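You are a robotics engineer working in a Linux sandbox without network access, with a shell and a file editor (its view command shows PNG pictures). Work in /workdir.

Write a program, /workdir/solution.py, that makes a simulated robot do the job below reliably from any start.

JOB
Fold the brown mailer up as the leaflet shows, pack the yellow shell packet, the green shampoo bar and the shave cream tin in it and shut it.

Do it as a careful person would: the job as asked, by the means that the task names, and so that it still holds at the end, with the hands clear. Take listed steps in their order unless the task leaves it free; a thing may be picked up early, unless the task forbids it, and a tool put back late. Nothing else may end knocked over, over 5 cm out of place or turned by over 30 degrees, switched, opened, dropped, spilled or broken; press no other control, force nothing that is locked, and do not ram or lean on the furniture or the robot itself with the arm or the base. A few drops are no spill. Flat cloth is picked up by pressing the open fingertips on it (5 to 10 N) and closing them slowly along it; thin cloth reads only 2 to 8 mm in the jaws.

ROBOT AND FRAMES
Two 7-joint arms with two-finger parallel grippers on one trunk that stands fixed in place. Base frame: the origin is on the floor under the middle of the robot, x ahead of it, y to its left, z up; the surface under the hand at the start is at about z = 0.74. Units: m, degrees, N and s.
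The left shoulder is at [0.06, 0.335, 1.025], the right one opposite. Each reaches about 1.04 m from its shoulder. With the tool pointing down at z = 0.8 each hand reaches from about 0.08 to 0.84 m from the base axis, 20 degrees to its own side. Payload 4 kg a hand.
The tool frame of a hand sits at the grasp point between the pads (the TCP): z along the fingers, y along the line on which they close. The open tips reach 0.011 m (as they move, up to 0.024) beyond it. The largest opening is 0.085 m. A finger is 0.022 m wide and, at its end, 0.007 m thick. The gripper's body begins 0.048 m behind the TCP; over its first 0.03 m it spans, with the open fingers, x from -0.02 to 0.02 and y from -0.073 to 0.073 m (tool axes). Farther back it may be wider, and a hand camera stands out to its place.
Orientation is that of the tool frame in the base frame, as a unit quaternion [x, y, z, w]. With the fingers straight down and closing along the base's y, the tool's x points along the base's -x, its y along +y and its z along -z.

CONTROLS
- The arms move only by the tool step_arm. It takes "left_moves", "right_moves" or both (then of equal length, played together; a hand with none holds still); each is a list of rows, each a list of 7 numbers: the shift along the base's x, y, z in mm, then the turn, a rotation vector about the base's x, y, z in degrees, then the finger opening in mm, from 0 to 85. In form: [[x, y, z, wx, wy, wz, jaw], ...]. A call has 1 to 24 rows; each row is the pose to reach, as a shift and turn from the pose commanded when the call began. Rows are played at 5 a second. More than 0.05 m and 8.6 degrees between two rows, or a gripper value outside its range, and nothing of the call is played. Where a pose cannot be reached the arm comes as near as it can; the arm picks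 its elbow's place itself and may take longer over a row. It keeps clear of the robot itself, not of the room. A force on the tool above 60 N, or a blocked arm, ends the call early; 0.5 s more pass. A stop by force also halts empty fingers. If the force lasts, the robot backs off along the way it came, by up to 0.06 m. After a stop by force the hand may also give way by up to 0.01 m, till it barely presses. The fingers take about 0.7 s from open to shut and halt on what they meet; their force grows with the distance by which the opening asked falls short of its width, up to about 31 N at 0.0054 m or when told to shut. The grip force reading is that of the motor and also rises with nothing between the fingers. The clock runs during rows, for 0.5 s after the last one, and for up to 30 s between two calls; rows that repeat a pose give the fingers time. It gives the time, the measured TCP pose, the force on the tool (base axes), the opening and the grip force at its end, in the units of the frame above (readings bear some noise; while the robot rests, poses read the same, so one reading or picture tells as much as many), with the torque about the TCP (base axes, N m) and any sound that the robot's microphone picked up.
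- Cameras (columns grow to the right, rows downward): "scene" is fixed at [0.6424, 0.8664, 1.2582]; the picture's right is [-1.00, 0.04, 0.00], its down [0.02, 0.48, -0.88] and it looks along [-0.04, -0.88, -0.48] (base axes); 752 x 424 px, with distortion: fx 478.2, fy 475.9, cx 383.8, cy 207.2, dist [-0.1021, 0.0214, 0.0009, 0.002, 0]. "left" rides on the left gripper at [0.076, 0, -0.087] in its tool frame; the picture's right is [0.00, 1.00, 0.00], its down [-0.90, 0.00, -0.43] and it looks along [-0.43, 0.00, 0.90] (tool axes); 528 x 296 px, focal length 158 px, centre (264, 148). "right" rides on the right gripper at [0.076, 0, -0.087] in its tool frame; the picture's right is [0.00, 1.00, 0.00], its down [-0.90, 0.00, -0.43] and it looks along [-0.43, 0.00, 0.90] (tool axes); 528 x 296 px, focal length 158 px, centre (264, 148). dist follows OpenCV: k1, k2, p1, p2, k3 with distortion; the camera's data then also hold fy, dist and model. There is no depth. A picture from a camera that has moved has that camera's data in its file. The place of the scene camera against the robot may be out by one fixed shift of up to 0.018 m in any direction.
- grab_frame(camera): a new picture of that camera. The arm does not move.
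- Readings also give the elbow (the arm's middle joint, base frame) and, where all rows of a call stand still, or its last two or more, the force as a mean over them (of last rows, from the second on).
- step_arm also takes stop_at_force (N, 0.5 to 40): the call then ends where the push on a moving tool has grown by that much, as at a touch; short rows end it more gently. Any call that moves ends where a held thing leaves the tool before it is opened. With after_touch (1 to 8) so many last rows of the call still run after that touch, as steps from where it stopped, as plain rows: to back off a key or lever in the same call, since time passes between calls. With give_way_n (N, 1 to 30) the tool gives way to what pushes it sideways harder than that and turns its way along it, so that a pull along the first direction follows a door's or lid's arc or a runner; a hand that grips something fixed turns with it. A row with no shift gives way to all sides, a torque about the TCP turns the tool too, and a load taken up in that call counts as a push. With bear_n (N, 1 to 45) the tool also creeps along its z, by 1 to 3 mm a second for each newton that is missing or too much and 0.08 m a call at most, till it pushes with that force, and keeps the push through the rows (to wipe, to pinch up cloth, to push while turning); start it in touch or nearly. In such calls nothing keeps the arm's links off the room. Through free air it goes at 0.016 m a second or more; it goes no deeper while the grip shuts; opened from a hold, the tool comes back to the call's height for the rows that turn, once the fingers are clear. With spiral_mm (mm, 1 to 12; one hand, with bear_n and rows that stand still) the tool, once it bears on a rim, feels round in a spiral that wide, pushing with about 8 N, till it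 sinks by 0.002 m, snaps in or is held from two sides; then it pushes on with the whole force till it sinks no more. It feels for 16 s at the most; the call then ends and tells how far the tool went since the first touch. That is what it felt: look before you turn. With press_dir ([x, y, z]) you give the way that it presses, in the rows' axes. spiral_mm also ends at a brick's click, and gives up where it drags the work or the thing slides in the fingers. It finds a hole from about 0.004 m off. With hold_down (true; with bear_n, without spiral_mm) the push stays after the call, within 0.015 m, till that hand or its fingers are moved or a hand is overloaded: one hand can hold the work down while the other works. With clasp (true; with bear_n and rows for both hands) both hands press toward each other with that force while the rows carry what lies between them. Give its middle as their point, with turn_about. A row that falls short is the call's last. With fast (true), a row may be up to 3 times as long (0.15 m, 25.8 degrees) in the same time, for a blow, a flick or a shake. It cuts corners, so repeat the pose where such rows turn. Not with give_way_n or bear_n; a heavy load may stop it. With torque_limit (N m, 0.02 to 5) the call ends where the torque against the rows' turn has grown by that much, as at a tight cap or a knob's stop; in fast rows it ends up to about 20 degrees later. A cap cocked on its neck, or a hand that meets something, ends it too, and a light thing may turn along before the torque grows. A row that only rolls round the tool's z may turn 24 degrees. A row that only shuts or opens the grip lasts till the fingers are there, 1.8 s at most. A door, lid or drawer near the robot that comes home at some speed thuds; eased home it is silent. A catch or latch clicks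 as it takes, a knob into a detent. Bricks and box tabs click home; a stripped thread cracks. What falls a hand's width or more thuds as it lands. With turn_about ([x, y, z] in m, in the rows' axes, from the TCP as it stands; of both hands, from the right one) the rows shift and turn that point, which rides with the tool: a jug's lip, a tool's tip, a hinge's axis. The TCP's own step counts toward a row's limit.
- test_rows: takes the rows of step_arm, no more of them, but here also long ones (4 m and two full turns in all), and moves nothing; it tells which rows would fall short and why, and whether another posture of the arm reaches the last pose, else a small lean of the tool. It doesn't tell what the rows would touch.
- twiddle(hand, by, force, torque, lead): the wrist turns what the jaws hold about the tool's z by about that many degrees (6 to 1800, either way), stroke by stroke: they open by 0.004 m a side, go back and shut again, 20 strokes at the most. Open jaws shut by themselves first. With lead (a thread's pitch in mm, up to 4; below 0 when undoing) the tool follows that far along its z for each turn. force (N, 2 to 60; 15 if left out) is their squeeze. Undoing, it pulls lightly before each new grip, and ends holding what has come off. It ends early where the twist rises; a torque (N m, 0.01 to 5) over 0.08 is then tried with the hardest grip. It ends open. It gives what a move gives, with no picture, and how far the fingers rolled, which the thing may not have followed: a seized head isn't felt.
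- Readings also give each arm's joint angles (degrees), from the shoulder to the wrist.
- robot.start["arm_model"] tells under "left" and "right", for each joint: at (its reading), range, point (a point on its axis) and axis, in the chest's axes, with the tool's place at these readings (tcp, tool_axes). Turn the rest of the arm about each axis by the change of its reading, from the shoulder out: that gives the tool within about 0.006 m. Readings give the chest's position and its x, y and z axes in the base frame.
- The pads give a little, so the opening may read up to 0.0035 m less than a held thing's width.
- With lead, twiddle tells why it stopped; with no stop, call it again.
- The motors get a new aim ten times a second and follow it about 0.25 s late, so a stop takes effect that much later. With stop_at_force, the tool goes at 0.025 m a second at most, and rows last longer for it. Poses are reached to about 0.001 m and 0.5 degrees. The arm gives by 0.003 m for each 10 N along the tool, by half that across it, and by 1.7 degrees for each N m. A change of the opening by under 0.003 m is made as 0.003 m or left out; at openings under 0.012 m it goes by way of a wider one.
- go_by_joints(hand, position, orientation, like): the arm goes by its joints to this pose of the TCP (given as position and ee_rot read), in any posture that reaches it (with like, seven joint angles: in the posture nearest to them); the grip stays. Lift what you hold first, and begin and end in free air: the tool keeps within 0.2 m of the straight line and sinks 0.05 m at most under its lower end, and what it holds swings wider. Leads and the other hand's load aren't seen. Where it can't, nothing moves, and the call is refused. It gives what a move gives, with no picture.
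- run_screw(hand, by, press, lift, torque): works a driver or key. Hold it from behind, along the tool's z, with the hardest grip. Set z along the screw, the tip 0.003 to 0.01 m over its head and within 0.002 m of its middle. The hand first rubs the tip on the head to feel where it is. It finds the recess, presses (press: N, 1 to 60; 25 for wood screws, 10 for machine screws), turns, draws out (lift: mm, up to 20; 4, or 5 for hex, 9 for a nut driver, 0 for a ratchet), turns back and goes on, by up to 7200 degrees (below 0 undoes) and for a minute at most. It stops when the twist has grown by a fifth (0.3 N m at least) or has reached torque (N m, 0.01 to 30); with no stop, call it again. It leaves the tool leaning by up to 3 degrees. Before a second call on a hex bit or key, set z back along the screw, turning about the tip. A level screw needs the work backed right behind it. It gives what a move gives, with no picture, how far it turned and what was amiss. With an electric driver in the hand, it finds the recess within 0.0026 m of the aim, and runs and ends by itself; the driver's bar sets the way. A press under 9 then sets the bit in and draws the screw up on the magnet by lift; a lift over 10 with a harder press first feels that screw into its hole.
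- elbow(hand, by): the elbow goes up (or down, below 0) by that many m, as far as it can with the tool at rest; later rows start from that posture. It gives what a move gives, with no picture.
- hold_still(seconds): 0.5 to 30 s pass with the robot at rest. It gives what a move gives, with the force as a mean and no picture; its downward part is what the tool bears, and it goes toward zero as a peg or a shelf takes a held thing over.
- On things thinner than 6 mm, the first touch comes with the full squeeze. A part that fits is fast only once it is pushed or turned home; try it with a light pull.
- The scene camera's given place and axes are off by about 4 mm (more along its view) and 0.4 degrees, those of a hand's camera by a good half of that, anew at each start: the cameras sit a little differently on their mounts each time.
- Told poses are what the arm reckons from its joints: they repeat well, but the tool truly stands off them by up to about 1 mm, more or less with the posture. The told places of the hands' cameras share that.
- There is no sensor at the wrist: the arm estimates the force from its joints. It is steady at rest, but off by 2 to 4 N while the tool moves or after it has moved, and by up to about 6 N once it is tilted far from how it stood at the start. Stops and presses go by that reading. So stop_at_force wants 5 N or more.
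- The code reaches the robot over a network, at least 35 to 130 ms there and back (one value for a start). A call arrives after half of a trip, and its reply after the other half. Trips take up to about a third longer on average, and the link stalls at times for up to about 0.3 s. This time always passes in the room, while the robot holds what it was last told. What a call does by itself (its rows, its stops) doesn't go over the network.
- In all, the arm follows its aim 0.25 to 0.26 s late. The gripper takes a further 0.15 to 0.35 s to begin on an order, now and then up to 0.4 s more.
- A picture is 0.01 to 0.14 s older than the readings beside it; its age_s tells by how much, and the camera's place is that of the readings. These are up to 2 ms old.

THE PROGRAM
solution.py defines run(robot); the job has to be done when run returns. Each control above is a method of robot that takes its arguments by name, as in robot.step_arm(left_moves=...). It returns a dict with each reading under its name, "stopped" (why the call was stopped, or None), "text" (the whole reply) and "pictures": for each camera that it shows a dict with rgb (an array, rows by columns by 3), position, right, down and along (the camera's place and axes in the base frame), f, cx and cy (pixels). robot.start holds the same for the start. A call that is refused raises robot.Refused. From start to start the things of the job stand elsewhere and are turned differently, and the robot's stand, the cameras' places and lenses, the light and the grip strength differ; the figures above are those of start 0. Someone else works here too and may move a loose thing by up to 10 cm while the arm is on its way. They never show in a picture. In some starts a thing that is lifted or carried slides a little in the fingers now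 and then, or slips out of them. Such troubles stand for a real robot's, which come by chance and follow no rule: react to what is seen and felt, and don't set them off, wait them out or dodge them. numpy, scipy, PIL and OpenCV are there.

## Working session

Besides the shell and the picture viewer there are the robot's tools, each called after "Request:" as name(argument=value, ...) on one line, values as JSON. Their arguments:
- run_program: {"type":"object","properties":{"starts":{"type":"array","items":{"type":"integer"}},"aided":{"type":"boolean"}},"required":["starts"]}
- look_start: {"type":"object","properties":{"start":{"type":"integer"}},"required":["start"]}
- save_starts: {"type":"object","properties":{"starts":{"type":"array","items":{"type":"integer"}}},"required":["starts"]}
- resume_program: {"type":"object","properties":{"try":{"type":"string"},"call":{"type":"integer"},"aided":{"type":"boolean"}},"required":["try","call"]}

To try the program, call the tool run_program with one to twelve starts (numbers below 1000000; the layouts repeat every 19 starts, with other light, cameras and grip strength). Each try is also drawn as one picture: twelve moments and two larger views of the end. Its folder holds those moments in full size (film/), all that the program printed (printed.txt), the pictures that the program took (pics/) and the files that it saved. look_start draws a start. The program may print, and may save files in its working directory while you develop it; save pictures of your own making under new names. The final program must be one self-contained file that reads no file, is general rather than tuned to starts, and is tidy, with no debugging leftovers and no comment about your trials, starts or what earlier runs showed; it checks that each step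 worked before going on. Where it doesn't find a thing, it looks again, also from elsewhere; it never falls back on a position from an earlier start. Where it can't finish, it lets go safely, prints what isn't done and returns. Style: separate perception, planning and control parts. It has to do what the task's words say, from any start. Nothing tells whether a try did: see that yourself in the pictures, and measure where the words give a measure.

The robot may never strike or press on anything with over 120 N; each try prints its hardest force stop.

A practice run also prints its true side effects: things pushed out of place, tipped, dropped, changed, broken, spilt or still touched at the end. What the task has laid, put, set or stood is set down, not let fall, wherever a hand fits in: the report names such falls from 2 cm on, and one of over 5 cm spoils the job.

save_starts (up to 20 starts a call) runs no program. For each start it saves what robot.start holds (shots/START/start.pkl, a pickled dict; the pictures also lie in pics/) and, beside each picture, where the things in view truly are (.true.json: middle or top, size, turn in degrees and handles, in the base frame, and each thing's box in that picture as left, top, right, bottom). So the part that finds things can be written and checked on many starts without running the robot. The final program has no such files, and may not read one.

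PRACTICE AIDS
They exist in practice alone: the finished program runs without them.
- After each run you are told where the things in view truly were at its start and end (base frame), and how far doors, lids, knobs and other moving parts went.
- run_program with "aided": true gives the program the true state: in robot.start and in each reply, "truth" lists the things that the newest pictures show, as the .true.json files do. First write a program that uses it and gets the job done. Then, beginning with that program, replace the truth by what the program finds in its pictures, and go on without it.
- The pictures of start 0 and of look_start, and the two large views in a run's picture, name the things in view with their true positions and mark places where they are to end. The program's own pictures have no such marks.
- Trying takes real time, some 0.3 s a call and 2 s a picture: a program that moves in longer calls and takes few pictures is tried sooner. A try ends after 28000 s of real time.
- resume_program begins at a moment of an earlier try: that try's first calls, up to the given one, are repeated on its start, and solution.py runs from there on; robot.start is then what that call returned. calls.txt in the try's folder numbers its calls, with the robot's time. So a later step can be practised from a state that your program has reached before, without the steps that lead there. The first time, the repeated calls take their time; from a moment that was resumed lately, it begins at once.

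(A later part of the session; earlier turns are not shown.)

```bash
cd /workdir && wc -l src/*.py dev/*.py && ls runs | tail -20
```

```text
   198 src/10_geometry.py
   358 src/20_perception.py
   404 src/30_planning.py
   262 src/40_control.py
   498 src/50_job.py
   195 dev/base.py
    12 dev/build.py
    20 dev/colstat.py
    25 dev/geo.py
    52 dev/kin.py
    47 dev/lib.py
    25 dev/looks.py
    55 dev/mock.py
    75 dev/mock2.py
    15 dev/mont.py
    16 dev/reach.py
    20 dev/selfc.py
    98 dev/shape.py
   113 dev/st1.py
    59 dev/st2.py
    23 dev/t_blank.py
    19 dev/t_goods.py
    18 dev/t_lay.py
    10 dev/t_maps.py
    14 dev/topview.py
   115 dev/wrap.py
  2746 total
034_start12
035_start12
036_start12
037_start12
038_start12
039_start12
040_start1
040_start10
040_start3
040_start7
041_start1
041_start10
041_start12
041_start3
041_start7
042_start12
043_start1
043_start10
043_start3
043_start7
```

```bash
cd /workdir && cat src/10_geometry.py src/30_planning.py
```

```text
"""Fold the brown mailer, pack the three goods in it and shut it.

Lengths are in mm and angles in degrees. The mailer's own frame has its origin on the table under
the middle of the floor panel, x toward the right side wall, y toward the lid and z up.

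Parts: geometry and models, perception, planning, control, and the job that ties them together.
"""
from collections import namedtuple
from contextlib import suppress
from functools import partial
import re

import cv2
import numpy as np
from scipy.spatial.transform import Rotation

# ======================================================================================
# Geometry and models
# ======================================================================================

X, Y, Z = np.eye(3)
TABLE = 740.0
SIDE = {-1: 'left', 1: 'right'}
END = {-1: 'front', 1: 'back'}


def vec(*values):
    return np.array(values, float)


def unit(v):
    return np.asarray(v, float) / np.linalg.norm(v)


def cos_sin(angle):
    return np.cos(np.radians(angle)), np.sin(np.radians(angle))


def heading(azimuth):
    return vec(*cos_sin(azimuth), 0)


def azimuth_of(v):
    return np.degrees(np.arctan2(v[1], v[0]))


def wrap(angle, period=360.0):
    return (angle + period / 2) % period - period / 2


def rot(axis, angle):
    x, y, z = unit(axis)
    c, s = cos_sin(angle)
    k = np.array([[0, -z, y], [z, 0, -x], [-y, x, 0]])
    return np.eye(3) + s * k + (1 - c) * k @ k


def turn_between(start, end):
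    """Rotation vector in degrees that takes the axes start to the axes end."""
    return Rotation.from_matrix(end @ start.T).as_rotvec(degrees=True)


def turned(rotation_vector):
    return Rotation.from_rotvec(rotation_vector, degrees=True).as_matrix()


def rectangle(x0, x1, y0, y1):
    return [(x0, y0), (x1, y0), (x1, y1), (x0, y1)]


def round_outline(radius, corners=20):
    return [radius * vec(*cos_sin(a)) for a in np.arange(corners) * 360 / corners]


def rim_points(outline, spacing):
    """Points along a counter-clockwise outline, and the outline's direction at each."""
    points, directions = [], []
    for a, b in zip(outline, np.roll(outline, -1, 0)):
        count = max(1, round(np.linalg.norm(b - a) / spacing))
        points += [a + (b - a) * (i + 0.5) / count for i in range(count)]
        directions += [unit(b - a)] * count
    return np.array(points), np.array(directions)


class Slab:
    """A flat piece of some thickness, which may hang on a hinge of its parent piece."""

    def __init__(self, outline, thickness, parent=None, hinge=(0, 0), axis=X):
        outline = np.array(outline, float)
        if cv2.contourArea(outline.astype(np.float32), True) < 0:
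            outline = outline[::-1]
        self.outline, self.thickness = outline, thickness
        self.parent, self.hinge, self.axis = parent, vec(*hinge, thickness / 2), axis
        heights = (0, thickness)
        self.corners = np.array([(x, y, z) for z in heights for x, y in outline])
        points, directions = rim_points(outline, 5.0)
        self.samples = np.array([(x, y, z) for z in heights for x, y in points])
        self.along = np.array([(x, y, 0) for _ in heights for x, y in directions])
        self.outward = np.cross(self.along, Z)


class Body:
    """Hinged slabs at some place. Its state holds x, y, z, yaw, pitch and each hinge's angle."""

    def __init__(self, slabs, colour, **state):
        self.slabs, self.colour = slabs, colour
        self.state = dict.fromkeys(['x', 'y', 'yaw', 'pitch', *slabs], 0.0)
        self.state.update({'z': TABLE, **state})

    @property
    def origin(self):
        return vec(self.state['x'], self.state['y'], self.state['z'])

    @property
    def axes(self):
        return rot(Z, self.state['yaw']) @ rot(Y, self.state['pitch'])

    def copy(self, changes=()):
        return Body(self.slabs, self.colour, **{**self.state, **dict(changes)})

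    def to_base(self, points):
        return np.asarray(points, float) @ self.axes.T + self.origin

    def to_own(self, points):
        return (np.asarray(points, float) - self.origin) @ self.axes

    def frames(self):
        """Each slab's axes and origin in the base frame."""
        frames = {None: (self.axes, self.origin)}
        for name, slab in self.slabs.items():
            axes, origin = frames[slab.parent]
            if self.state[name]:
                fold = rot(slab.axis, self.state[name])
                axes, origin = axes @ fold, origin + axes @ (slab.hinge - fold @ slab.hinge)
            frames[name] = (axes, origin)
        return frames

    def corners(self):
        frames = self.frames()
        return [slab.corners @ frames[name][0].T + frames[name][1] for name, slab in self.slabs.items()]


CARD = 3.0
FLOOR_X, FLOOR_Y = 98.3, 59.0
WALL = 71.0
EAR_X = 95.0
STRIP = 7.0
CHAIN_END = 245.5
LID, LID_X = 114.6, 87.0
TUCK_X = 83.0


def mailer_panels():
    """The die-cut blank, with the hinge of each panel."""
    def mirrored(points, sx, sy=1):
        return [(sx * x, sy * y) for x, y in points]

    def symmetric(points):
        return points + mirrored(points, -1)[::-1]

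    top, roll, lid_end = FLOOR_Y + WALL, FLOOR_X + WALL, FLOOR_Y + WALL + LID
    front = symmetric([(EAR_X, -FLOOR_Y), (EAR_X, -top), (10, -top), (7, 7 - top), (2, 10 - top)])
    tuck = symmetric([(TUCK_X, lid_end), (TUCK_X, 290), (77, 304), (64, 309)])
    ear = [(EAR_X, 61.5), (146, 61.5), (150, 65), (150, 112), (125, 126), (EAR_X, 127.5)]
    inner = [(roll + STRIP, -55.5), (CHAIN_END, -53), (CHAIN_END, -43), (248, -41), (248, -21), (CHAIN_END, -19)]
    inner += mirrored(inner, 1, -1)[::-1]
    wing = [(LID_X, 131), (100, 134), (120, 145), (135, 160), (150, 180), (150, 216), (LID_X, 238)]
    panels = {
        'floor': Slab(rectangle(-FLOOR_X, FLOOR_X, -FLOOR_Y, FLOOR_Y), CARD),
        'front': Slab(front, CARD, 'floor', (0, -FLOOR_Y), -X),
        'back': Slab(rectangle(-EAR_X, EAR_X, FLOOR_Y, top), CARD, 'floor', (0, FLOOR_Y), X),
        'lid': Slab(rectangle(-LID_X, LID_X, top, lid_end), CARD, 'back', (0, top), X),
        'tuck': Slab(tuck, CARD, 'lid', (0, lid_end), X)}
    for sx, side in SIDE.items():
        def hung(outline, parent, x, sy=1):
            return Slab(mirrored(outline, sx, sy), CARD, parent, (sx * x, 0), -sx * Y)
        for sy, end in END.items():
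            panels[f'{side} {end} ear'] = hung(ear, end, EAR_X, sy)
        panels[f'{side} wall'] = hung(rectangle(FLOOR_X, roll, -60, 60), 'floor', FLOOR_X)
        panels[f'{side} strip'] = hung(rectangle(roll, roll + STRIP, -56, 56), f'{side} wall', roll)
        panels[f'{side} inner wall'] = hung(inner, f'{side} strip', roll + STRIP)
        panels[f'{side} wing'] = hung(wing, 'lid', LID_X)
    return panels


Good = namedtuple('Good', 'name colour outline width height round')
GOODS = (Good('yellow shell packet', 'yellow', rectangle(-50, 50, -26, 26), 52, 17, False),
         Good('green shampoo bar', 'green', rectangle(-37.5, 37.5, -22.5, 22.5), 45, 16, False),
         Good('shave cream tin', 'white', round_outline(27), 54, 16, True))
BOARD = Slab(rectangle(-70, 70, -125, 125), 8.0)

PAD_HALF, PAD, FINGER = 11.0, 7.0, 14.5


def tip_beyond_tcp(jaw):
    """How far the fingertips stand beyond the TCP; they swing on 57.5 mm links."""
    return np.sqrt(57.5 ** 2 - (jaw / 2 - 5.7) ** 2) - 33.0



# ======================================================================================
# Planning: fingertip paths in the mailer's frame. sx is -1 for its left side and 1 for its
# right, sy is -1 for its front and 1 for its back.
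# ======================================================================================

# point is the place of the middle between the fingertips, shifted by offset along the tool's axes.
Pose = namedtuple('Pose', 'point axes jaw offset', defaults=(vec(0, 0, 0),))
# Poses that are passed in one go, with so many mm and degrees to a row.
Stroke = namedtuple('Stroke', 'poses speed turn', defaults=(40, 8))

HALF = CARD / 2
RIM = 74.0
ABOVE_RIM = 105.0
SHOULDER = vec(60, 335)
ARM_POSTURE = [0, 30, -30, 85, 20, 70, -30]


def at(x, y, z, axes, jaw=0):
    return Pose(vec(x, y, z), axes, jaw)


def shifted(pose, x, y, z):
    return pose._replace(point=pose.point + vec(x, y, z))


def outward(sx):
    return 90 - 90 * sx


def tool_axes(fingers, camera):
    return np.column_stack([camera, np.cross(fingers, camera), fingers])


def down(camera, lean=0, toward=0):
    """Fingers down with the camera at one azimuth, the wrist then leaned toward another."""
    return rot(heading(toward + 90), lean) @ tool_axes(-Z, heading(camera))


def slanted(camera, *wrist):
    """As down, with the wrist in a given direction from the fingertips."""
    return down(camera, np.degrees(np.arccos(unit(wrist)[2])), azimuth_of(wrist))


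def standoff(axes, normal, fingers=(-1, 1)):
    """How far the ends of the shut fingers stand out from their middle against a face's normal."""
    corners = [(x, finger * y, z) for x in (-PAD_HALF, PAD_HALF) for finger in fingers
               for y, z in ((0, 0), (PAD, 0), (FINGER, -6.5))]
    return (-(corners @ axes.T) @ normal).max()


def against(point, normal, axes, gap=0.0):
    """Shut fingers on the face of a panel whose middle plane passes the point."""
    return Pose(point + normal * (HALF + gap + standoff(axes, normal)), axes, 0)


def finger_against(point, normal, axes, finger, jaw, gap=0.0):
    """One finger of an open hand on the face of a panel; finger is its sign along the tool's y."""
    tip = point + normal * (HALF + gap + standoff(axes, normal, [finger]))
    return Pose(tip, axes, jaw, Y * finger * jaw / 2)


def finger_toward(axes, direction):
    return 1 if axes[:, 1] @ direction > 0 else -1


def end_wall(sy, angle, radius, x):
    """A point of the front or back wall at a fold angle, and the normal of its outer face."""
    c, s = cos_sin(angle)
    return vec(x, sy * (FLOOR_Y + radius * c), HALF + radius * s), vec(0, sy * s, -c)


def side_wall(sx, angle, radius, y=0):
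    c, s = cos_sin(angle)
    return vec(sx * (FLOOR_X + radius * c), y, HALF + radius * s), vec(sx * s, 0, -c)


def lid_plane(angle):
    """The lid's hinge, the direction along the lid and its inner normal, at a fold angle."""
    c, s = cos_sin(angle)
    return vec(0, 60, 72.5), vec(0, -s, c), vec(0, -c, -s)


def tuck_flap(lid, tuck, radius, x):
    hinge, along, _ = lid_plane(lid)
    _, flap, inner = lid_plane(lid + tuck)
    return hinge + along * LID + flap * radius + X * x, -inner


def lookout(index):
    """Poses in the base frame from which the two cameras survey the table."""
    x, y, z, azimuth = ((500, 0, 200, 0), (600, -100, 260, 0), (450, 0, 280, 60))[index]
    return {'left': at(x, y + 250, z, down(azimuth), 85), 'right': at(x - 30, y - 170, z, down(azimuth), 85)}


def beside(sx, azimuth, jaw=14, distance=240):
    """A hand upright and clear of the mailer, on its own side."""
    return at(sx * distance, -30, 130, down(azimuth), jaw)


def floor_hold(sx):
    """The way down between the walls to the floor, with the wrist leaning away from the other arm."""
    on_floor = at(46 * sx, -4, 12, down(outward(sx), 8, outward(sx)), 14)
    return [shifted(on_floor, 100 * sx, -26, 100), shifted(on_floor, 10 * sx, -20, 85),
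            shifted(on_floor, 7 * sx, -4, 55), on_floor]


def rim_hold(sx):
    on_rim = at(102 * sx, -18, 82, down(outward(sx), 25, outward(sx)), 60)
    return [shifted(on_rim, 100 * sx, -2, 45), shifted(on_rim, 15 * sx, 0, 22), on_rim]


def clearance(mailer, board):
    """The least distance on the table between the mailer and the board."""
    frames = mailer.frames()
    points = np.vstack([slab.samples @ frames[name][0].T + frames[name][1] for name, slab in mailer.slabs.items()])
    beyond = np.abs(board.to_own(points)[:, :2]) - BOARD.outline.max(0)
    return (np.linalg.norm(np.maximum(beyond, 0), axis=1) + np.minimum(beyond.max(1), 0)).min()


def work_place(mailer, board, table_edge):
    """Square to the robot, where both hands reach all flaps and have room beside the board.

    While the lid lies flat, the blank stays near the table's edge, clear of what stands behind it.
    """
    ys = np.arange(160, 400, 5)
    if mailer.state['back'] < 70:
        farthest = 480 - 0.6 * np.clip(ys - 230, 0, 60)
        xs = np.maximum(np.clip(table_edge + 240, 444, farthest), table_edge + 100)
        room, yaw, shape = 16, -90, mailer.copy(dict.fromkeys(mailer.slabs, 0.0))
    else:
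        xs, room, yaw, shape = np.full(len(ys), 500), 40, mailer.state['yaw'], mailer
    places = [vec(x, y, yaw) for x, y in zip(xs, ys)]
    return next((place for place in places if clearance(shape.copy(zip(PLACE, place)), board) > room), places[-1])


def slide_grips(places, table_edge):
    """A spot for each hand on flat panels, far apart, on the table and within reach at all places."""
    spots = [(133, 0), (205, 0), (120, 95), (50, 95)]
    if places[0].state['front'] < 10:
        spots += [(120, -92), (50, -95)]
    spots = [vec(sx * x, y, 0) for sx in SIDE for x, y in spots] + [vec(x, 190, 0) for x in (-50, 50)]

    def usable(sx):
        tracks = [np.array([place.to_base(spot) for place in places]) for spot in spots]
        reaches = [np.linalg.norm(track[:, :2] - SHOULDER * (1, -sx), axis=1) for track in tracks]
        return [(spot, track) for spot, track, reach in zip(spots, tracks, reaches)
                if track[:, 0].min() > table_edge + 50 and 290 < reach.min() and reach.max() < 700]

    def worth(left, right, gap):
        return min(np.linalg.norm(left - right), 260) + 0.3 * min(gap, 260) - 0.3 * np.linalg.norm(left + right)
    pairs = [(left, right, (left_track - right_track)[:, 1].min())
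             for left, left_track in usable(-1) for right, right_track in usable(1)]
    pairs = [pair for pair in pairs if pair[2] > 160]
    return dict(zip(SIDE.values(), max(pairs, key=lambda pair: worth(*pair)))) if pairs else None


def slide_route(mailer, goal, board):
    """Places (x, y, yaw) through which the mailer slides to the goal without sweeping the board."""
    start = vec(*(mailer.state[name] for name in PLACE))
    change = vec(*(goal - start)[:2], wrap(goal[2] - start[2]))

    def route(bulge):
        return [start + change * t + Y * bulge * np.sin(np.pi * t) ** 0.5 for t in np.linspace(0, 1, 9)[1:-1]]

    def room(bulge):
        return min(clearance(mailer.copy(zip(PLACE, place)), board) for place in route(bulge))
    bulge = next((bulge for bulge in range(0, 100, 10) if room(bulge) > 18), 100)
    return [mailer.copy(zip(PLACE, place)) for place in route(bulge) + [start + change]]


def slide_stretch(mailer, goal, board, table_edge):
    """The longest first part of the way to the goal that one pair of grips can do, and these grips."""
    places = slide_route(mailer, goal, board)
    for count in range(len(places), 0, -1):
        grips = slide_grips([mailer] + places[:count], table_edge)
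        if grips:
            return places[:count], grips
    return None, None


def pry(edge, azimuth, side, radius, jaw, overlap, roll, advance=0, last_roll=0):
    """Gets a fingertip under the edge of a flap that lies flat on the table.

    One fingertip is pressed against the edge and lifts it by friction as the hand rolls over the
    other, which lies toward side. A small turn puts that other one into the gap, and the hand
    leans back over it. Returns the pose over the edge and the strokes from there.
    """
    normal, edge, span = heading(azimuth), vec(*edge, 0), jaw + PAD
    upright, swing = down(azimuth + 180), np.degrees(2.6 / span)
    lifter = vec(PAD_HALF, -finger_toward(upright, side) * span / 2, 0)
    wedge = vec(PAD_HALF, -lifter[1], -span * np.tan(np.radians(roll)))
    corners = np.array([(x, y, 0) for x in (-PAD_HALF, PAD_HALF) for y in (-jaw / 2 - PAD, jaw / 2 + PAD)])

    def axes(yaw, rolled, lean):
        return (rot(np.cross(Z, normal), lean) @ rot(np.cross(Z, side), rolled)
                @ rot(np.cross(side, normal), yaw) @ upright)

    def skimming(tool, offset):
        return -((corners - offset) @ tool.T)[:, 2].min()

    def lifted(depth, z):
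        return edge - normal * (depth + radius - np.sqrt(radius ** 2 - z ** 2)) + Z * z
    level = axes(swing, 0, 0)
    push = [Pose(edge + normal * gap, level, jaw, lifter) for gap in (4, -overlap)]
    lift = []
    for t in np.linspace(0, 1, 7):
        tool = axes(swing, roll * t, 5 * t * t)
        lift.append(Pose(lifted(overlap + advance * t, skimming(tool, lifter)), tool, jaw, lifter))
    tool = axes(0, roll, 5)
    gap = lift[-1].point + tool @ (wedge - lifter)
    swap = [lift[-1]._replace(axes=tool), Pose(gap - normal * advance / 4, axes(-swing, roll, 7), jaw, wedge)]
    lean = []
    for t in np.linspace(0, 1, 7)[1:]:
        tool = axes(-1.5 * swing, roll + (last_roll - roll) * t, 7 + 28 * t)
        z = max(gap[2], 0.5 + skimming(tool, wedge))
        lean.append(Pose(lifted(overlap * (1 - t / 2) + 1.25 * advance, z) + side * span, tool, jaw, wedge))
    ready = Pose(edge + normal * 6 + Z * 5, level, jaw, lifter)
    return ready, [Stroke(push, 4), Stroke(lift, 3, 1.5), Stroke(swap, 40, 2), Stroke(lean, 40, 4)]


def before_front(lean):
    """The right hand leaning toward the robot, and aside to keep its wrist off the left shoulder."""
    return rot(X, lean) @ down(90, 14, 0)


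def raise_front(overlap):
    """From flat to 60 degrees."""
    ready, strokes = pry((22, -FLOOR_Y - WALL), 270, X, WALL, 30, overlap, 12, last_roll=12)
    under, axes = strokes[-1].poses[-1], before_front(38)
    poses = [Pose(under.point + vec(0, 3, 6), axes, 0, vec(PAD_HALF, 0, under.offset[2] - 3))]
    for angle in (30, 40, 52):
        point, normal = end_wall(-1, angle, WALL, 50)
        poses.append(Pose(point + normal * HALF, axes, 0, vec(PAD_HALF, 0, -13)))
    return ready, strokes + [Stroke(poses + [push_front(60)])]


def push_front(angle):
    return against(*end_wall(-1, angle, 60, 35), before_front(max(30, 44 - angle / 10)))


def carry_back(angle, lean=70):
    """The back wall and lid at an angle, with the tuck flap's left edge lying on the fingers."""
    point, normal = end_wall(1, angle, 207, -TUCK_X)
    c, s = cos_sin(angle)
    thickness = FINGER * s + PAD_HALF * abs(c) / cos_sin(lean)[1]
    return Pose(point + normal * (HALF + thickness), down(0, lean, 180), 0, -22 * Z)


def raise_back(overlap):
    """From flat to 50 degrees."""
    ready, strokes = pry((-TUCK_X, 283), 180, -Y, 1e4, 20, overlap, 13, advance=4)
    return ready, strokes + [Stroke([carry_back(12, 50), carry_back(22, 60), carry_back(35, 68), carry_back(50)], 40, 5)]


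def push_end(sy, angle, x=None, radius=60):
    """The left hand on the outside of the front or back wall."""
    if sy > 0:
        axes, middle = slanted(0, -0.35, 0.42, 0.84), 0
    else:
        axes, middle = slanted(0, -0.5, np.interp(angle, (90, 140), (0.05, -0.2)), 0.84), -20
    return against(*end_wall(sy, angle, radius, middle if x is None else x), axes)


def push_ear(sx, sy, angle, gap=0):
    """A hand that reaches in low from the side, on the outer face of an ear."""
    c, s = cos_sin(angle)
    wrist = outward(sx) + sx * sy * 12 * (1 - np.clip(angle / 130, 0, 1))
    axes = down(wrist + 180, 60, wrist) if sy > 0 else down(wrist + 180 - 25 * sx, 55, wrist)
    return against(vec(sx * (EAR_X + 29 * c), sy * (60 - 29 * s), 16), vec(sx * s, sy * c, 0), axes, gap)


def fold_ear(sx, sy, angle):
    """The way round the tip of an ear that stands at an angle, the stroke that folds it and the way out."""
    start = int(np.clip(angle + 9, -40, 60))
    ready, clear = push_ear(sx, sy, start, 22), push_ear(sx, sy, 80, 6)
    way_in = [ready._replace(point=vec(185 * sx, 95 * sy, 35)), shifted(ready, 58 * sx, 20 * sy, 15),
              shifted(ready, 20 * sx, 14 * sy, 4), ready]
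    stroke = [push_ear(sx, sy, step) for step in (*range(start, 130, 20), 135, 150)]
    return way_in, stroke, [push_ear(sx, sy, 125), push_ear(sx, sy, 105), clear, shifted(clear, 65 * sx, 0, 15)]


def push_side(sx, angle, radius):
    return against(*side_wall(sx, angle, radius), down(outward(sx) + 180, 45, outward(sx)))


def raise_side(sx, overlap):
    """From flat to 55 degrees."""
    length = CHAIN_END - FLOOR_X
    ready, strokes = pry((sx * CHAIN_END, -11), outward(sx), Y, length, 15, overlap, 17, advance=2)
    poses = []
    for angle, depth in ((12, 12), (20, 16), (32, 18), (45, 20)):
        point, normal = side_wall(sx, angle, length)
        poses.append(Pose(point + normal * HALF, down(outward(sx) + 180, 45, outward(sx)), 0, vec(PAD_HALF, 0, -depth)))
    return ready, strokes + [Stroke(poses + [push_side(sx, 55, 120)], 40, 5)]


ROLL_Y = -8
WALL_FACE = FLOOR_X + 2.5


def astride(sx, lean=0):
    """Jaws across a side wall, with the camera tipped away from the lid."""
    return rot(X, 18) @ down(90, lean, outward(sx))


def roll_over(sx):
    """One finger rolls the inner wall over and down while the other keeps the side wall upright."""
    def rolled(angle, radius, lean, jaw=None):
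        (c, s), (strip_c, strip_s) = cos_sin(angle), cos_sin(min(angle, 90))
        point = vec(sx * (FLOOR_X - STRIP * strip_s - radius * s), ROLL_Y, HALF + WALL + STRIP * strip_c + radius * c)
        axes, normal = astride(sx, lean), vec(sx * c, 0, s)
        finger = finger_toward(axes, -sx * X)
        if jaw is None:
            jaw = (WALL_FACE - sx * finger_against(point, normal, axes, finger, 0).point[0]) / cos_sin(lean)[0]
        return finger_against(point, normal, axes, finger, jaw)
    climb_up = [against(*side_wall(sx, 90, 90, ROLL_Y), down(outward(sx) + 180, 40, outward(sx))),
                against(*side_wall(sx, 90, 95, ROLL_Y), astride(sx, 35))]
    over = ((0, 16, 35, 15), (25, 16, 35, 22), (50, 15, 30, 29), (75, 15, 25, 31), (95, 15, 20), (110, 16, 15))
    into = ((122, 22, 10), (132, 32, 5), (142, 45, 0), (152, 54, 0))
    return [Stroke(climb_up), Stroke([rolled(*step) for step in over], 6), Stroke([rolled(*step) for step in into], 6)]


def pinch_wall(sx, z, jaw, span=None):
    """Jaws on both faces of a side wall, placed as if the outer one touched at the opening span."""
    return at(sx * (WALL_FACE - (span or jaw) / 2), ROLL_Y, z, astride(sx), jaw)


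def lock_tabs(sx):
    """Pinches the double wall low down, so that the tabs slide along the floor into their slots."""
    return [Stroke([pinch_wall(sx, 14, 36), pinch_wall(sx, 10, 30)], 4),
            Stroke([pinch_wall(sx, 10, 24)] + [pinch_wall(sx, 11, 20)] * 2, 4),
            Stroke([pinch_wall(sx, 11, 14, 16)] * 3, 4),
            Stroke([pinch_wall(sx, 11, 0, 12)] * 6, 4)]


def leave_wall(sx):
    """Up and out of the pinch."""
    return [at(95 * sx, -25, 84, astride(sx), 24), at(110 * sx, -25, 100, astride(sx, 20), 24)]


def over_strip(sx):
    """Shut fingers just over the top of a side wall."""
    return at(95 * sx, -3, 88, astride(sx, 20))


def grasp_azimuth(good, body, mailer):
    """The camera's azimuth with the jaws across a good's width, well inside the wrist's range."""
    return 180 if good.round else (body.state['yaw'] - mailer.state['yaw'] - 30) % 180 + 30


def grip_tuck(lid, angle, reach, jaw):
    """The left hand level beside the lid, its jaws across the tuck flap."""
    return Pose(tuck_flap(lid, angle, 35, -reach)[0], rot(X, lid + angle) @ tool_axes(X, -Z), jaw)


def fold_wing(sx, lid):
    """The front finger swings the wing round, then both pinch it against the lid.

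    Returns the pose to start from, the strokes up to the pinch and the way out.
    """
    axes, jaw = down(outward(sx), 65, outward(sx)), 46
    hinge, along, inner = lid_plane(lid)
    root, front = hinge + along * 48 + X * sx * LID_X, finger_toward(axes, -Y)

    def swung(angle, gap=0):
        c, s = cos_sin(angle)
        return finger_against(root + 38 * (X * sx * c + inner * s), X * sx * s - inner * c, axes, front, jaw, gap)

    def pinched(depth, opening, slack=0):
        return Pose(root - X * sx * depth - inner * (HALF + slack), axes, opening, -Y * front * opening / 2)
    strokes = [Stroke([swung(angle) for angle in range(0, 91, 15)], 8),
               Stroke([pinched(15, jaw, 7), pinched(30, jaw - 4, 3)], 8),
               Stroke([pinched(32, opening) for opening in (32, 22, 16, 12, 12)])]
    way_out = [pinched(32, 20), pinched(30, 40, 3)] + [pinched(depth, jaw, 7) for depth in (30, 10, -15, -80)]
    return swung(0, 15), strokes, Stroke(way_out, 15)


def shut_lid(lid, tuck):
    """One fingertip on the lid and one on the tuck flap steer the flap in behind the front wall.

    Returns the pose to start from and the strokes from there.
    """
    x, axes = 10, down(0, 12, 0)

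    def on_tuck(lid_angle, tuck_angle, radius, gap=0, jaw=62):
        point, normal = tuck_flap(lid_angle, tuck_angle, radius, x)
        return Pose(point + normal * (HALF + gap) + Y * jaw / 2, axes, jaw, X * PAD_HALF)

    def on_both(lid_angle, tuck_angle, setback, radius, gap=0):
        hinge, along, inner = lid_plane(lid_angle)
        rear = hinge + along * (LID - setback) - inner * HALF + X * x
        point, normal = tuck_flap(lid_angle, tuck_angle, radius, x)
        front = point + normal * (HALF + gap)
        span = rear - front
        return Pose((rear + front) / 2, rot(X, azimuth_of(span[1:])) @ axes, np.linalg.norm(span), X * PAD_HALF)
    return on_tuck(lid, tuck, 33, 15), [
        Stroke([on_tuck(lid, tuck, 33), on_tuck(0, 85, 35), on_tuck(6, 102, 36)], 8),
        Stroke([on_both(12, 102, 14, 36), on_both(22, 104, 20, 37)], 8),
        Stroke([on_both(35, 108, 26, 38), on_both(48, 113, 30, 38)], 8),
        Stroke([on_both(56, 113, 30, 38), on_both(64, 112, 30, 36)], 5),
        Stroke([on_both(70, 107, 30, 32), on_both(74, 100, 28, 28, 8)], 5),
        Stroke([on_both(82, 95, 25, 18, 20), on_both(88, 90, 22, 8, 30)], 5)]
```

```bash
cd /workdir && cat src/40_control.py
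```

```text
# ======================================================================================
# Control
# ======================================================================================

class Failure(Exception):
    """A step did not work."""


class OutOfReach(Failure):
    """An arm has fallen well short of a pose."""


class Dropped(Failure):
    """What the fingers carried has left them."""


Tool = namedtuple('Tool', 'position axes jaw')


def between(start, end, speed, turn):
    """How many rows lie between two tool poses."""
    length = max(np.linalg.norm(end.position - start.position) / speed,
                 np.linalg.norm(turn_between(start.axes, end.axes)) / turn)
    return max(1, int(np.ceil(length - 1e-6)))


def blend(start, end, count):
    rotation = turn_between(start.axes, end.axes)
    return [Tool(start.position + t * (end.position - start.position), turned(t * rotation) @ start.axes,
                 start.jaw + t * (end.jaw - start.jaw)) for t in np.arange(1, count + 1) / count]


class Arm:
    """One arm's kinematics, to foresee where its elbow goes and to know what it hides."""

    def __init__(self, model, chest, side):
        self.side = side
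        self.zero, self.range = np.array(model['at']), np.array(model['range'])
        self.points, self.tcp = (1000 * (np.array(model[key]) + chest) for key in ('point', 'tcp'))
        self.joint_axes = np.array([unit(axis) for axis in model['axis']])
        self.tool = Rotation.from_matrix(np.array(model['tool_axes']).T).as_matrix()

    def forward(self, joints):
        """The TCP, the tool's axes, a point on each joint and the Jacobian (lengths in 0.3 m)."""
        axes, origin, points, directions = np.eye(3), np.zeros(3), [], []
        for point, axis, angle in zip(self.points, self.joint_axes, joints - self.zero):
            points.append(axes @ point + origin)
            directions.append(axes @ axis)
            step = rot(axis, angle)
            axes, origin = axes @ step, origin + axes @ (point - step @ point)
        tcp, points, directions = axes @ self.tcp + origin, np.array(points), np.array(directions)
        return tcp, axes @ self.tool, points, np.hstack([np.cross(directions, tcp - points) / 300, directions]).T

    def follow(self, joints, position, axes):
        """The joints after the shortest way to a tool pose."""
        for _ in range(8):
            tcp, tool, _, jacobian = self.forward(joints)
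            error = np.r_[np.degrees((position - tcp) / 300), turn_between(tool, axes)]
            if np.linalg.norm(error) < 0.05:
                break
            step = jacobian.T @ np.linalg.solve(jacobian @ jacobian.T + 1e-4 * np.eye(6), error)
            joints = np.clip(joints + step * min(1, 12 / np.abs(step).max()), *self.range.T)
        return joints

    def raised(self, joints):
        """The joints with the elbow at its highest and the tool where it is."""
        position, axes = self.forward(joints)[:2]
        for _ in range(40):
            _, _, points, jacobian = self.forward(joints)
            idle = np.linalg.svd(jacobian)[2][-1]
            rise = idle[:3] @ np.cross(jacobian[3:, :3].T, points[3] - points[:3])[:, 2]
            if abs(rise) < 6:
                break
            joints = self.follow(joints + idle * np.clip(rise / 10, -4, 4), position, axes)
        return joints

    def strain(self, joints):
        """Grows as a joint nears its limit, or the elbow sinks, swings out or comes in by the trunk."""
        shoulder, elbow, wrist = self.forward(joints)[2][[1, 3, 5]]
        out = -self.side * elbow[1] - max(abs(shoulder[1]), -self.side * wrist[1])
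        inward = self.side * unit(np.cross(Z, wrist - shoulder)) @ (elbow - shoulder)
        margin = np.minimum(joints - self.range[:, 0], self.range[:, 1] - joints)
        excess = [(out - (35 if self.side > 0 else 135)) / 50, min(inward - 155, 215 - abs(elbow[1])) / 50,
                  (TABLE + 220 - elbow[2]) / 50, *(1 - margin / 15)]
        return np.maximum(excess, 0).sum()

    def wants_raising(self, joints):
        strain = self.strain(joints)
        if strain < 0.3:
            return False
        raised = self.raised(joints)
        travel = np.linalg.norm(self.forward(raised)[2][3] - self.forward(joints)[2][3])
        return travel > 40 and self.strain(raised) < strain - 0.3


class Hands:
    """Moves the two hands along poses given in some body's frame, and keeps the last readings."""

    ROWS = 24

    def __init__(self, robot):
        self.robot, self.reading = robot, robot.start
        chest = np.array(robot.start['chest position'])
        self.arms = {hand: Arm(robot.start['arm_model'][hand], chest, sx) for sx, hand in SIDE.items()}
        self.aim = {hand: self.measured(hand, min(self.width(hand), 85)) for hand in self.arms}
        self.clicks = 0
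        self.carrying = False

    def call(self, name, **arguments):
        self.reading = getattr(self.robot, name)(**arguments)
        self.clicks += sum(heard.count('click') for heard in re.findall(r'heard:.*', self.reading['text']))

    def measured(self, hand, jaw):
        return Tool(1000 * np.array(self.reading[f'{hand}_position']),
                    Rotation.from_quat(self.reading[f'{hand}_ee_rot']).as_matrix(), jaw)

    def width(self, hand):
        return 1000 * self.reading[f'{hand}_gripper_width']

    def force(self, hand):
        return np.array(self.reading[f'{hand}_wrist_force'])

    def joints(self, hand):
        return np.array(self.reading[f'{hand}_joint angles'], float)

    def pose(self, frame, hand):
        """The pose last asked of a hand."""
        position, axes, jaw = self.aim[hand]
        return Pose(frame.to_own(position + axes[:, 2] * tip_beyond_tcp(jaw)), frame.axes.T @ axes, jaw)

    def tip(self, frame, hand):
        """Where the fingertips are."""
        position, axes, width = self.measured(hand, self.width(hand))
        return frame.to_own(position + axes[:, 2] * tip_beyond_tcp(width))

    def picture(self, hand):
        return self.robot.grab_frame(camera=hand)['pictures'][hand]

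    def blockers(self, hand):
        """Balls (centre, radius) that cover what of the robot may show in a hand's camera."""
        balls = []
        for name, arm in self.arms.items():
            position, axes, jaw = self.measured(name, self.width(name))
            parts = [(0, y * (jaw / 2 + 6), tip_beyond_tcp(jaw) - z, 15) for y in (-1, 1) for z in (8, 26)]
            if name != hand:
                parts += [(0, y * (jaw / 2 + 12), -45, 27) for y in (-1, 1)] + [(82, 0, -103, 28), (50, 0, -155, 55)]
                parts += [(0, 0, z, 55) for z in range(-100, -360, -50)]
                elbow, _, wrist = arm.forward(self.joints(name))[2][3:6]
                balls += [(point, 60) for point in np.linspace(elbow, wrist, 7)]
            balls += [(position + axes @ part[:3], part[3]) for part in np.array(parts)]
        return balls

    @staticmethod
    def tool(frame, pose):
        axes = frame.axes @ pose.axes
        return Tool(frame.to_base(pose.point) - axes @ (pose.offset + Z * tip_beyond_tcp(pose.jaw)), axes, pose.jaw)

    def move(self, frame, paths, speed=40, turn=8, **options):
        """Takes the hands through their lists of poses in step. Tells whether a touch ended it."""
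        rows, last = {hand: [] for hand in paths}, dict(self.aim)
        for index in range(max(map(len, paths.values()))):
            goals = {hand: self.tool(frame, poses[min(index, len(poses) - 1)]) for hand, poses in paths.items()}
            count = max(between(last[hand], goal, speed, turn) for hand, goal in goals.items())
            for hand, goal in goals.items():
                rows[hand] += blend(last[hand], goal, count)
            last = goals
        return self.play(rows, options)

    def travel(self, frame, paths, speed=40):
        """A move that ends at rest in free air, where the aim is brought in line with the readings."""
        length = max(map(len, paths.values())) + 2
        self.move(frame, {hand: poses + poses[-1:] * (length - len(poses)) for hand, poses in paths.items()}, speed)
        for hand in paths:
            self.aim[hand] = self.measured(hand, self.aim[hand].jaw)

    def play(self, rows, options):
        """Sends rows in calls of the length allowed, and goes on where a flap's slip stopped one."""
        stalls = 0
        while any(rows.values()):
            count = min(self.ROWS, *map(len, rows.values()))
            if not options:
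                count = self.mind_elbows(rows, count)
            moves = {f'{hand}_moves': [self.row(hand, tool) for tool in tools[:count]] for hand, tools in rows.items()}
            self.call('step_arm', **moves, **options)
            stop, short = self.reading['stopped'], 'out of reach' in self.reading['text']
            slipped = bool(stop) and 'left the tool' in stop
            if stop:
                row = re.search(r'row (\d+)', self.reading['text'])
                count = int(np.clip(int(row.group(1)) - 2 * slipped, 0, count)) if row else 0
            for hand, tools in rows.items():
                wanted = self.aim[hand] = tools[count - 1] if count else self.aim[hand]
                if stop or short or 'bear_n' in options:
                    position, axes, jaw = self.measured(hand, wanted.jaw)
                    give = (axes.T @ self.force(hand)) * (0.15, 0.15, 0.3) * ('bear_n' in options)
                    self.aim[hand] = Tool(position - axes @ give, axes, jaw)
                if short and not stop and between(self.aim[hand], wanted, 25, 8) > 1:
                    raise OutOfReach('a pose is out of reach')
            if slipped and self.carrying:
                raise Dropped('it slipped out of the fingers')
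            if stop and not slipped and 'stop_at_force' in options:
                return True
            stalls += bool(stop)
            if stop and (not slipped or stalls > 6):
                raise Failure(f'the arm was stopped ({stop})')
            rows = {hand: tools[count:] for hand, tools in rows.items()}
            if any(rows.values()):
                gap = max(between(self.aim[hand], tools[0], 45, 8.3) for hand, tools in rows.items())
                rows = {hand: blend(self.aim[hand], tools[0], gap) + tools[1:] for hand, tools in rows.items()}
        return False

    def row(self, hand, tool):
        aim = self.aim[hand]
        return np.r_[tool.position - aim.position, turn_between(aim.axes, tool.axes), np.clip(tool.jaw, 0, 85)].tolist()

    def mind_elbows(self, rows, count):
        """How many rows can be played before an elbow has to go up; one that has to now is raised."""
        def safe_rows(hand):
            arm, joints = self.arms[hand], self.joints(hand)
            for index, tool in enumerate(rows[hand][:count]):
                joints = arm.follow(joints, tool.position, tool.axes)
                if arm.wants_raising(joints):
                    return index
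            return count
        for hand in rows:
            safe = safe_rows(hand)
            if safe == 0:
                self.call('elbow', hand=hand, by=0.4)
                safe = safe_rows(hand) or count
            count = min(count, safe)
        return count

    def wrist_flipped(self, hand):
        return self.joints(hand)[5] < 0

    def take_posture(self, frame, hand, pose):
        tool = self.tool(frame, pose._replace(jaw=self.aim[hand].jaw))
        self.call('go_by_joints', hand=hand, position=(tool.position / 1000).tolist(),
                  orientation=Rotation.from_matrix(tool.axes).as_quat().tolist(), like=ARM_POSTURE)
        self.aim[hand] = tool

    def bear(self, frame, hand, force, rows, direction=-Z, **options):
        """Pushes with a force for so many rows."""
        self.move(frame, {hand: [self.pose(frame, hand)] * rows}, bear_n=force,
                  press_dir=(frame.axes @ unit(direction)).tolist(), **options)

    def touch_down(self, frame, hand, depth):
        return self.move(frame, {hand: [shifted(self.pose(frame, hand), 0, 0, -depth)]}, stop_at_force=6)

    def hold_down(self, frame, hand, force):
        """Presses on what lies under the fingertips and stays so, without pushing it sideways."""
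        unloaded = self.force(hand)
        if not self.touch_down(frame, hand, 30):
            raise Failure('there is nothing under the fingertips')
        self.bear(frame, hand, force, 3, hold_down=True)
        ease = (frame.axes.T @ (self.force(hand) - unloaded)) * (0.6, 0.8, 0)
        poses = [shifted(self.pose(frame, hand), *(share * ease)) for share in (0.5, 1, 1, 1)]
        self.move(frame, {hand: poses}, bear_n=force, press_dir=[0, 0, -1], hold_down=True)

    def wait(self, seconds):
        self.call('hold_still', seconds=seconds)
```

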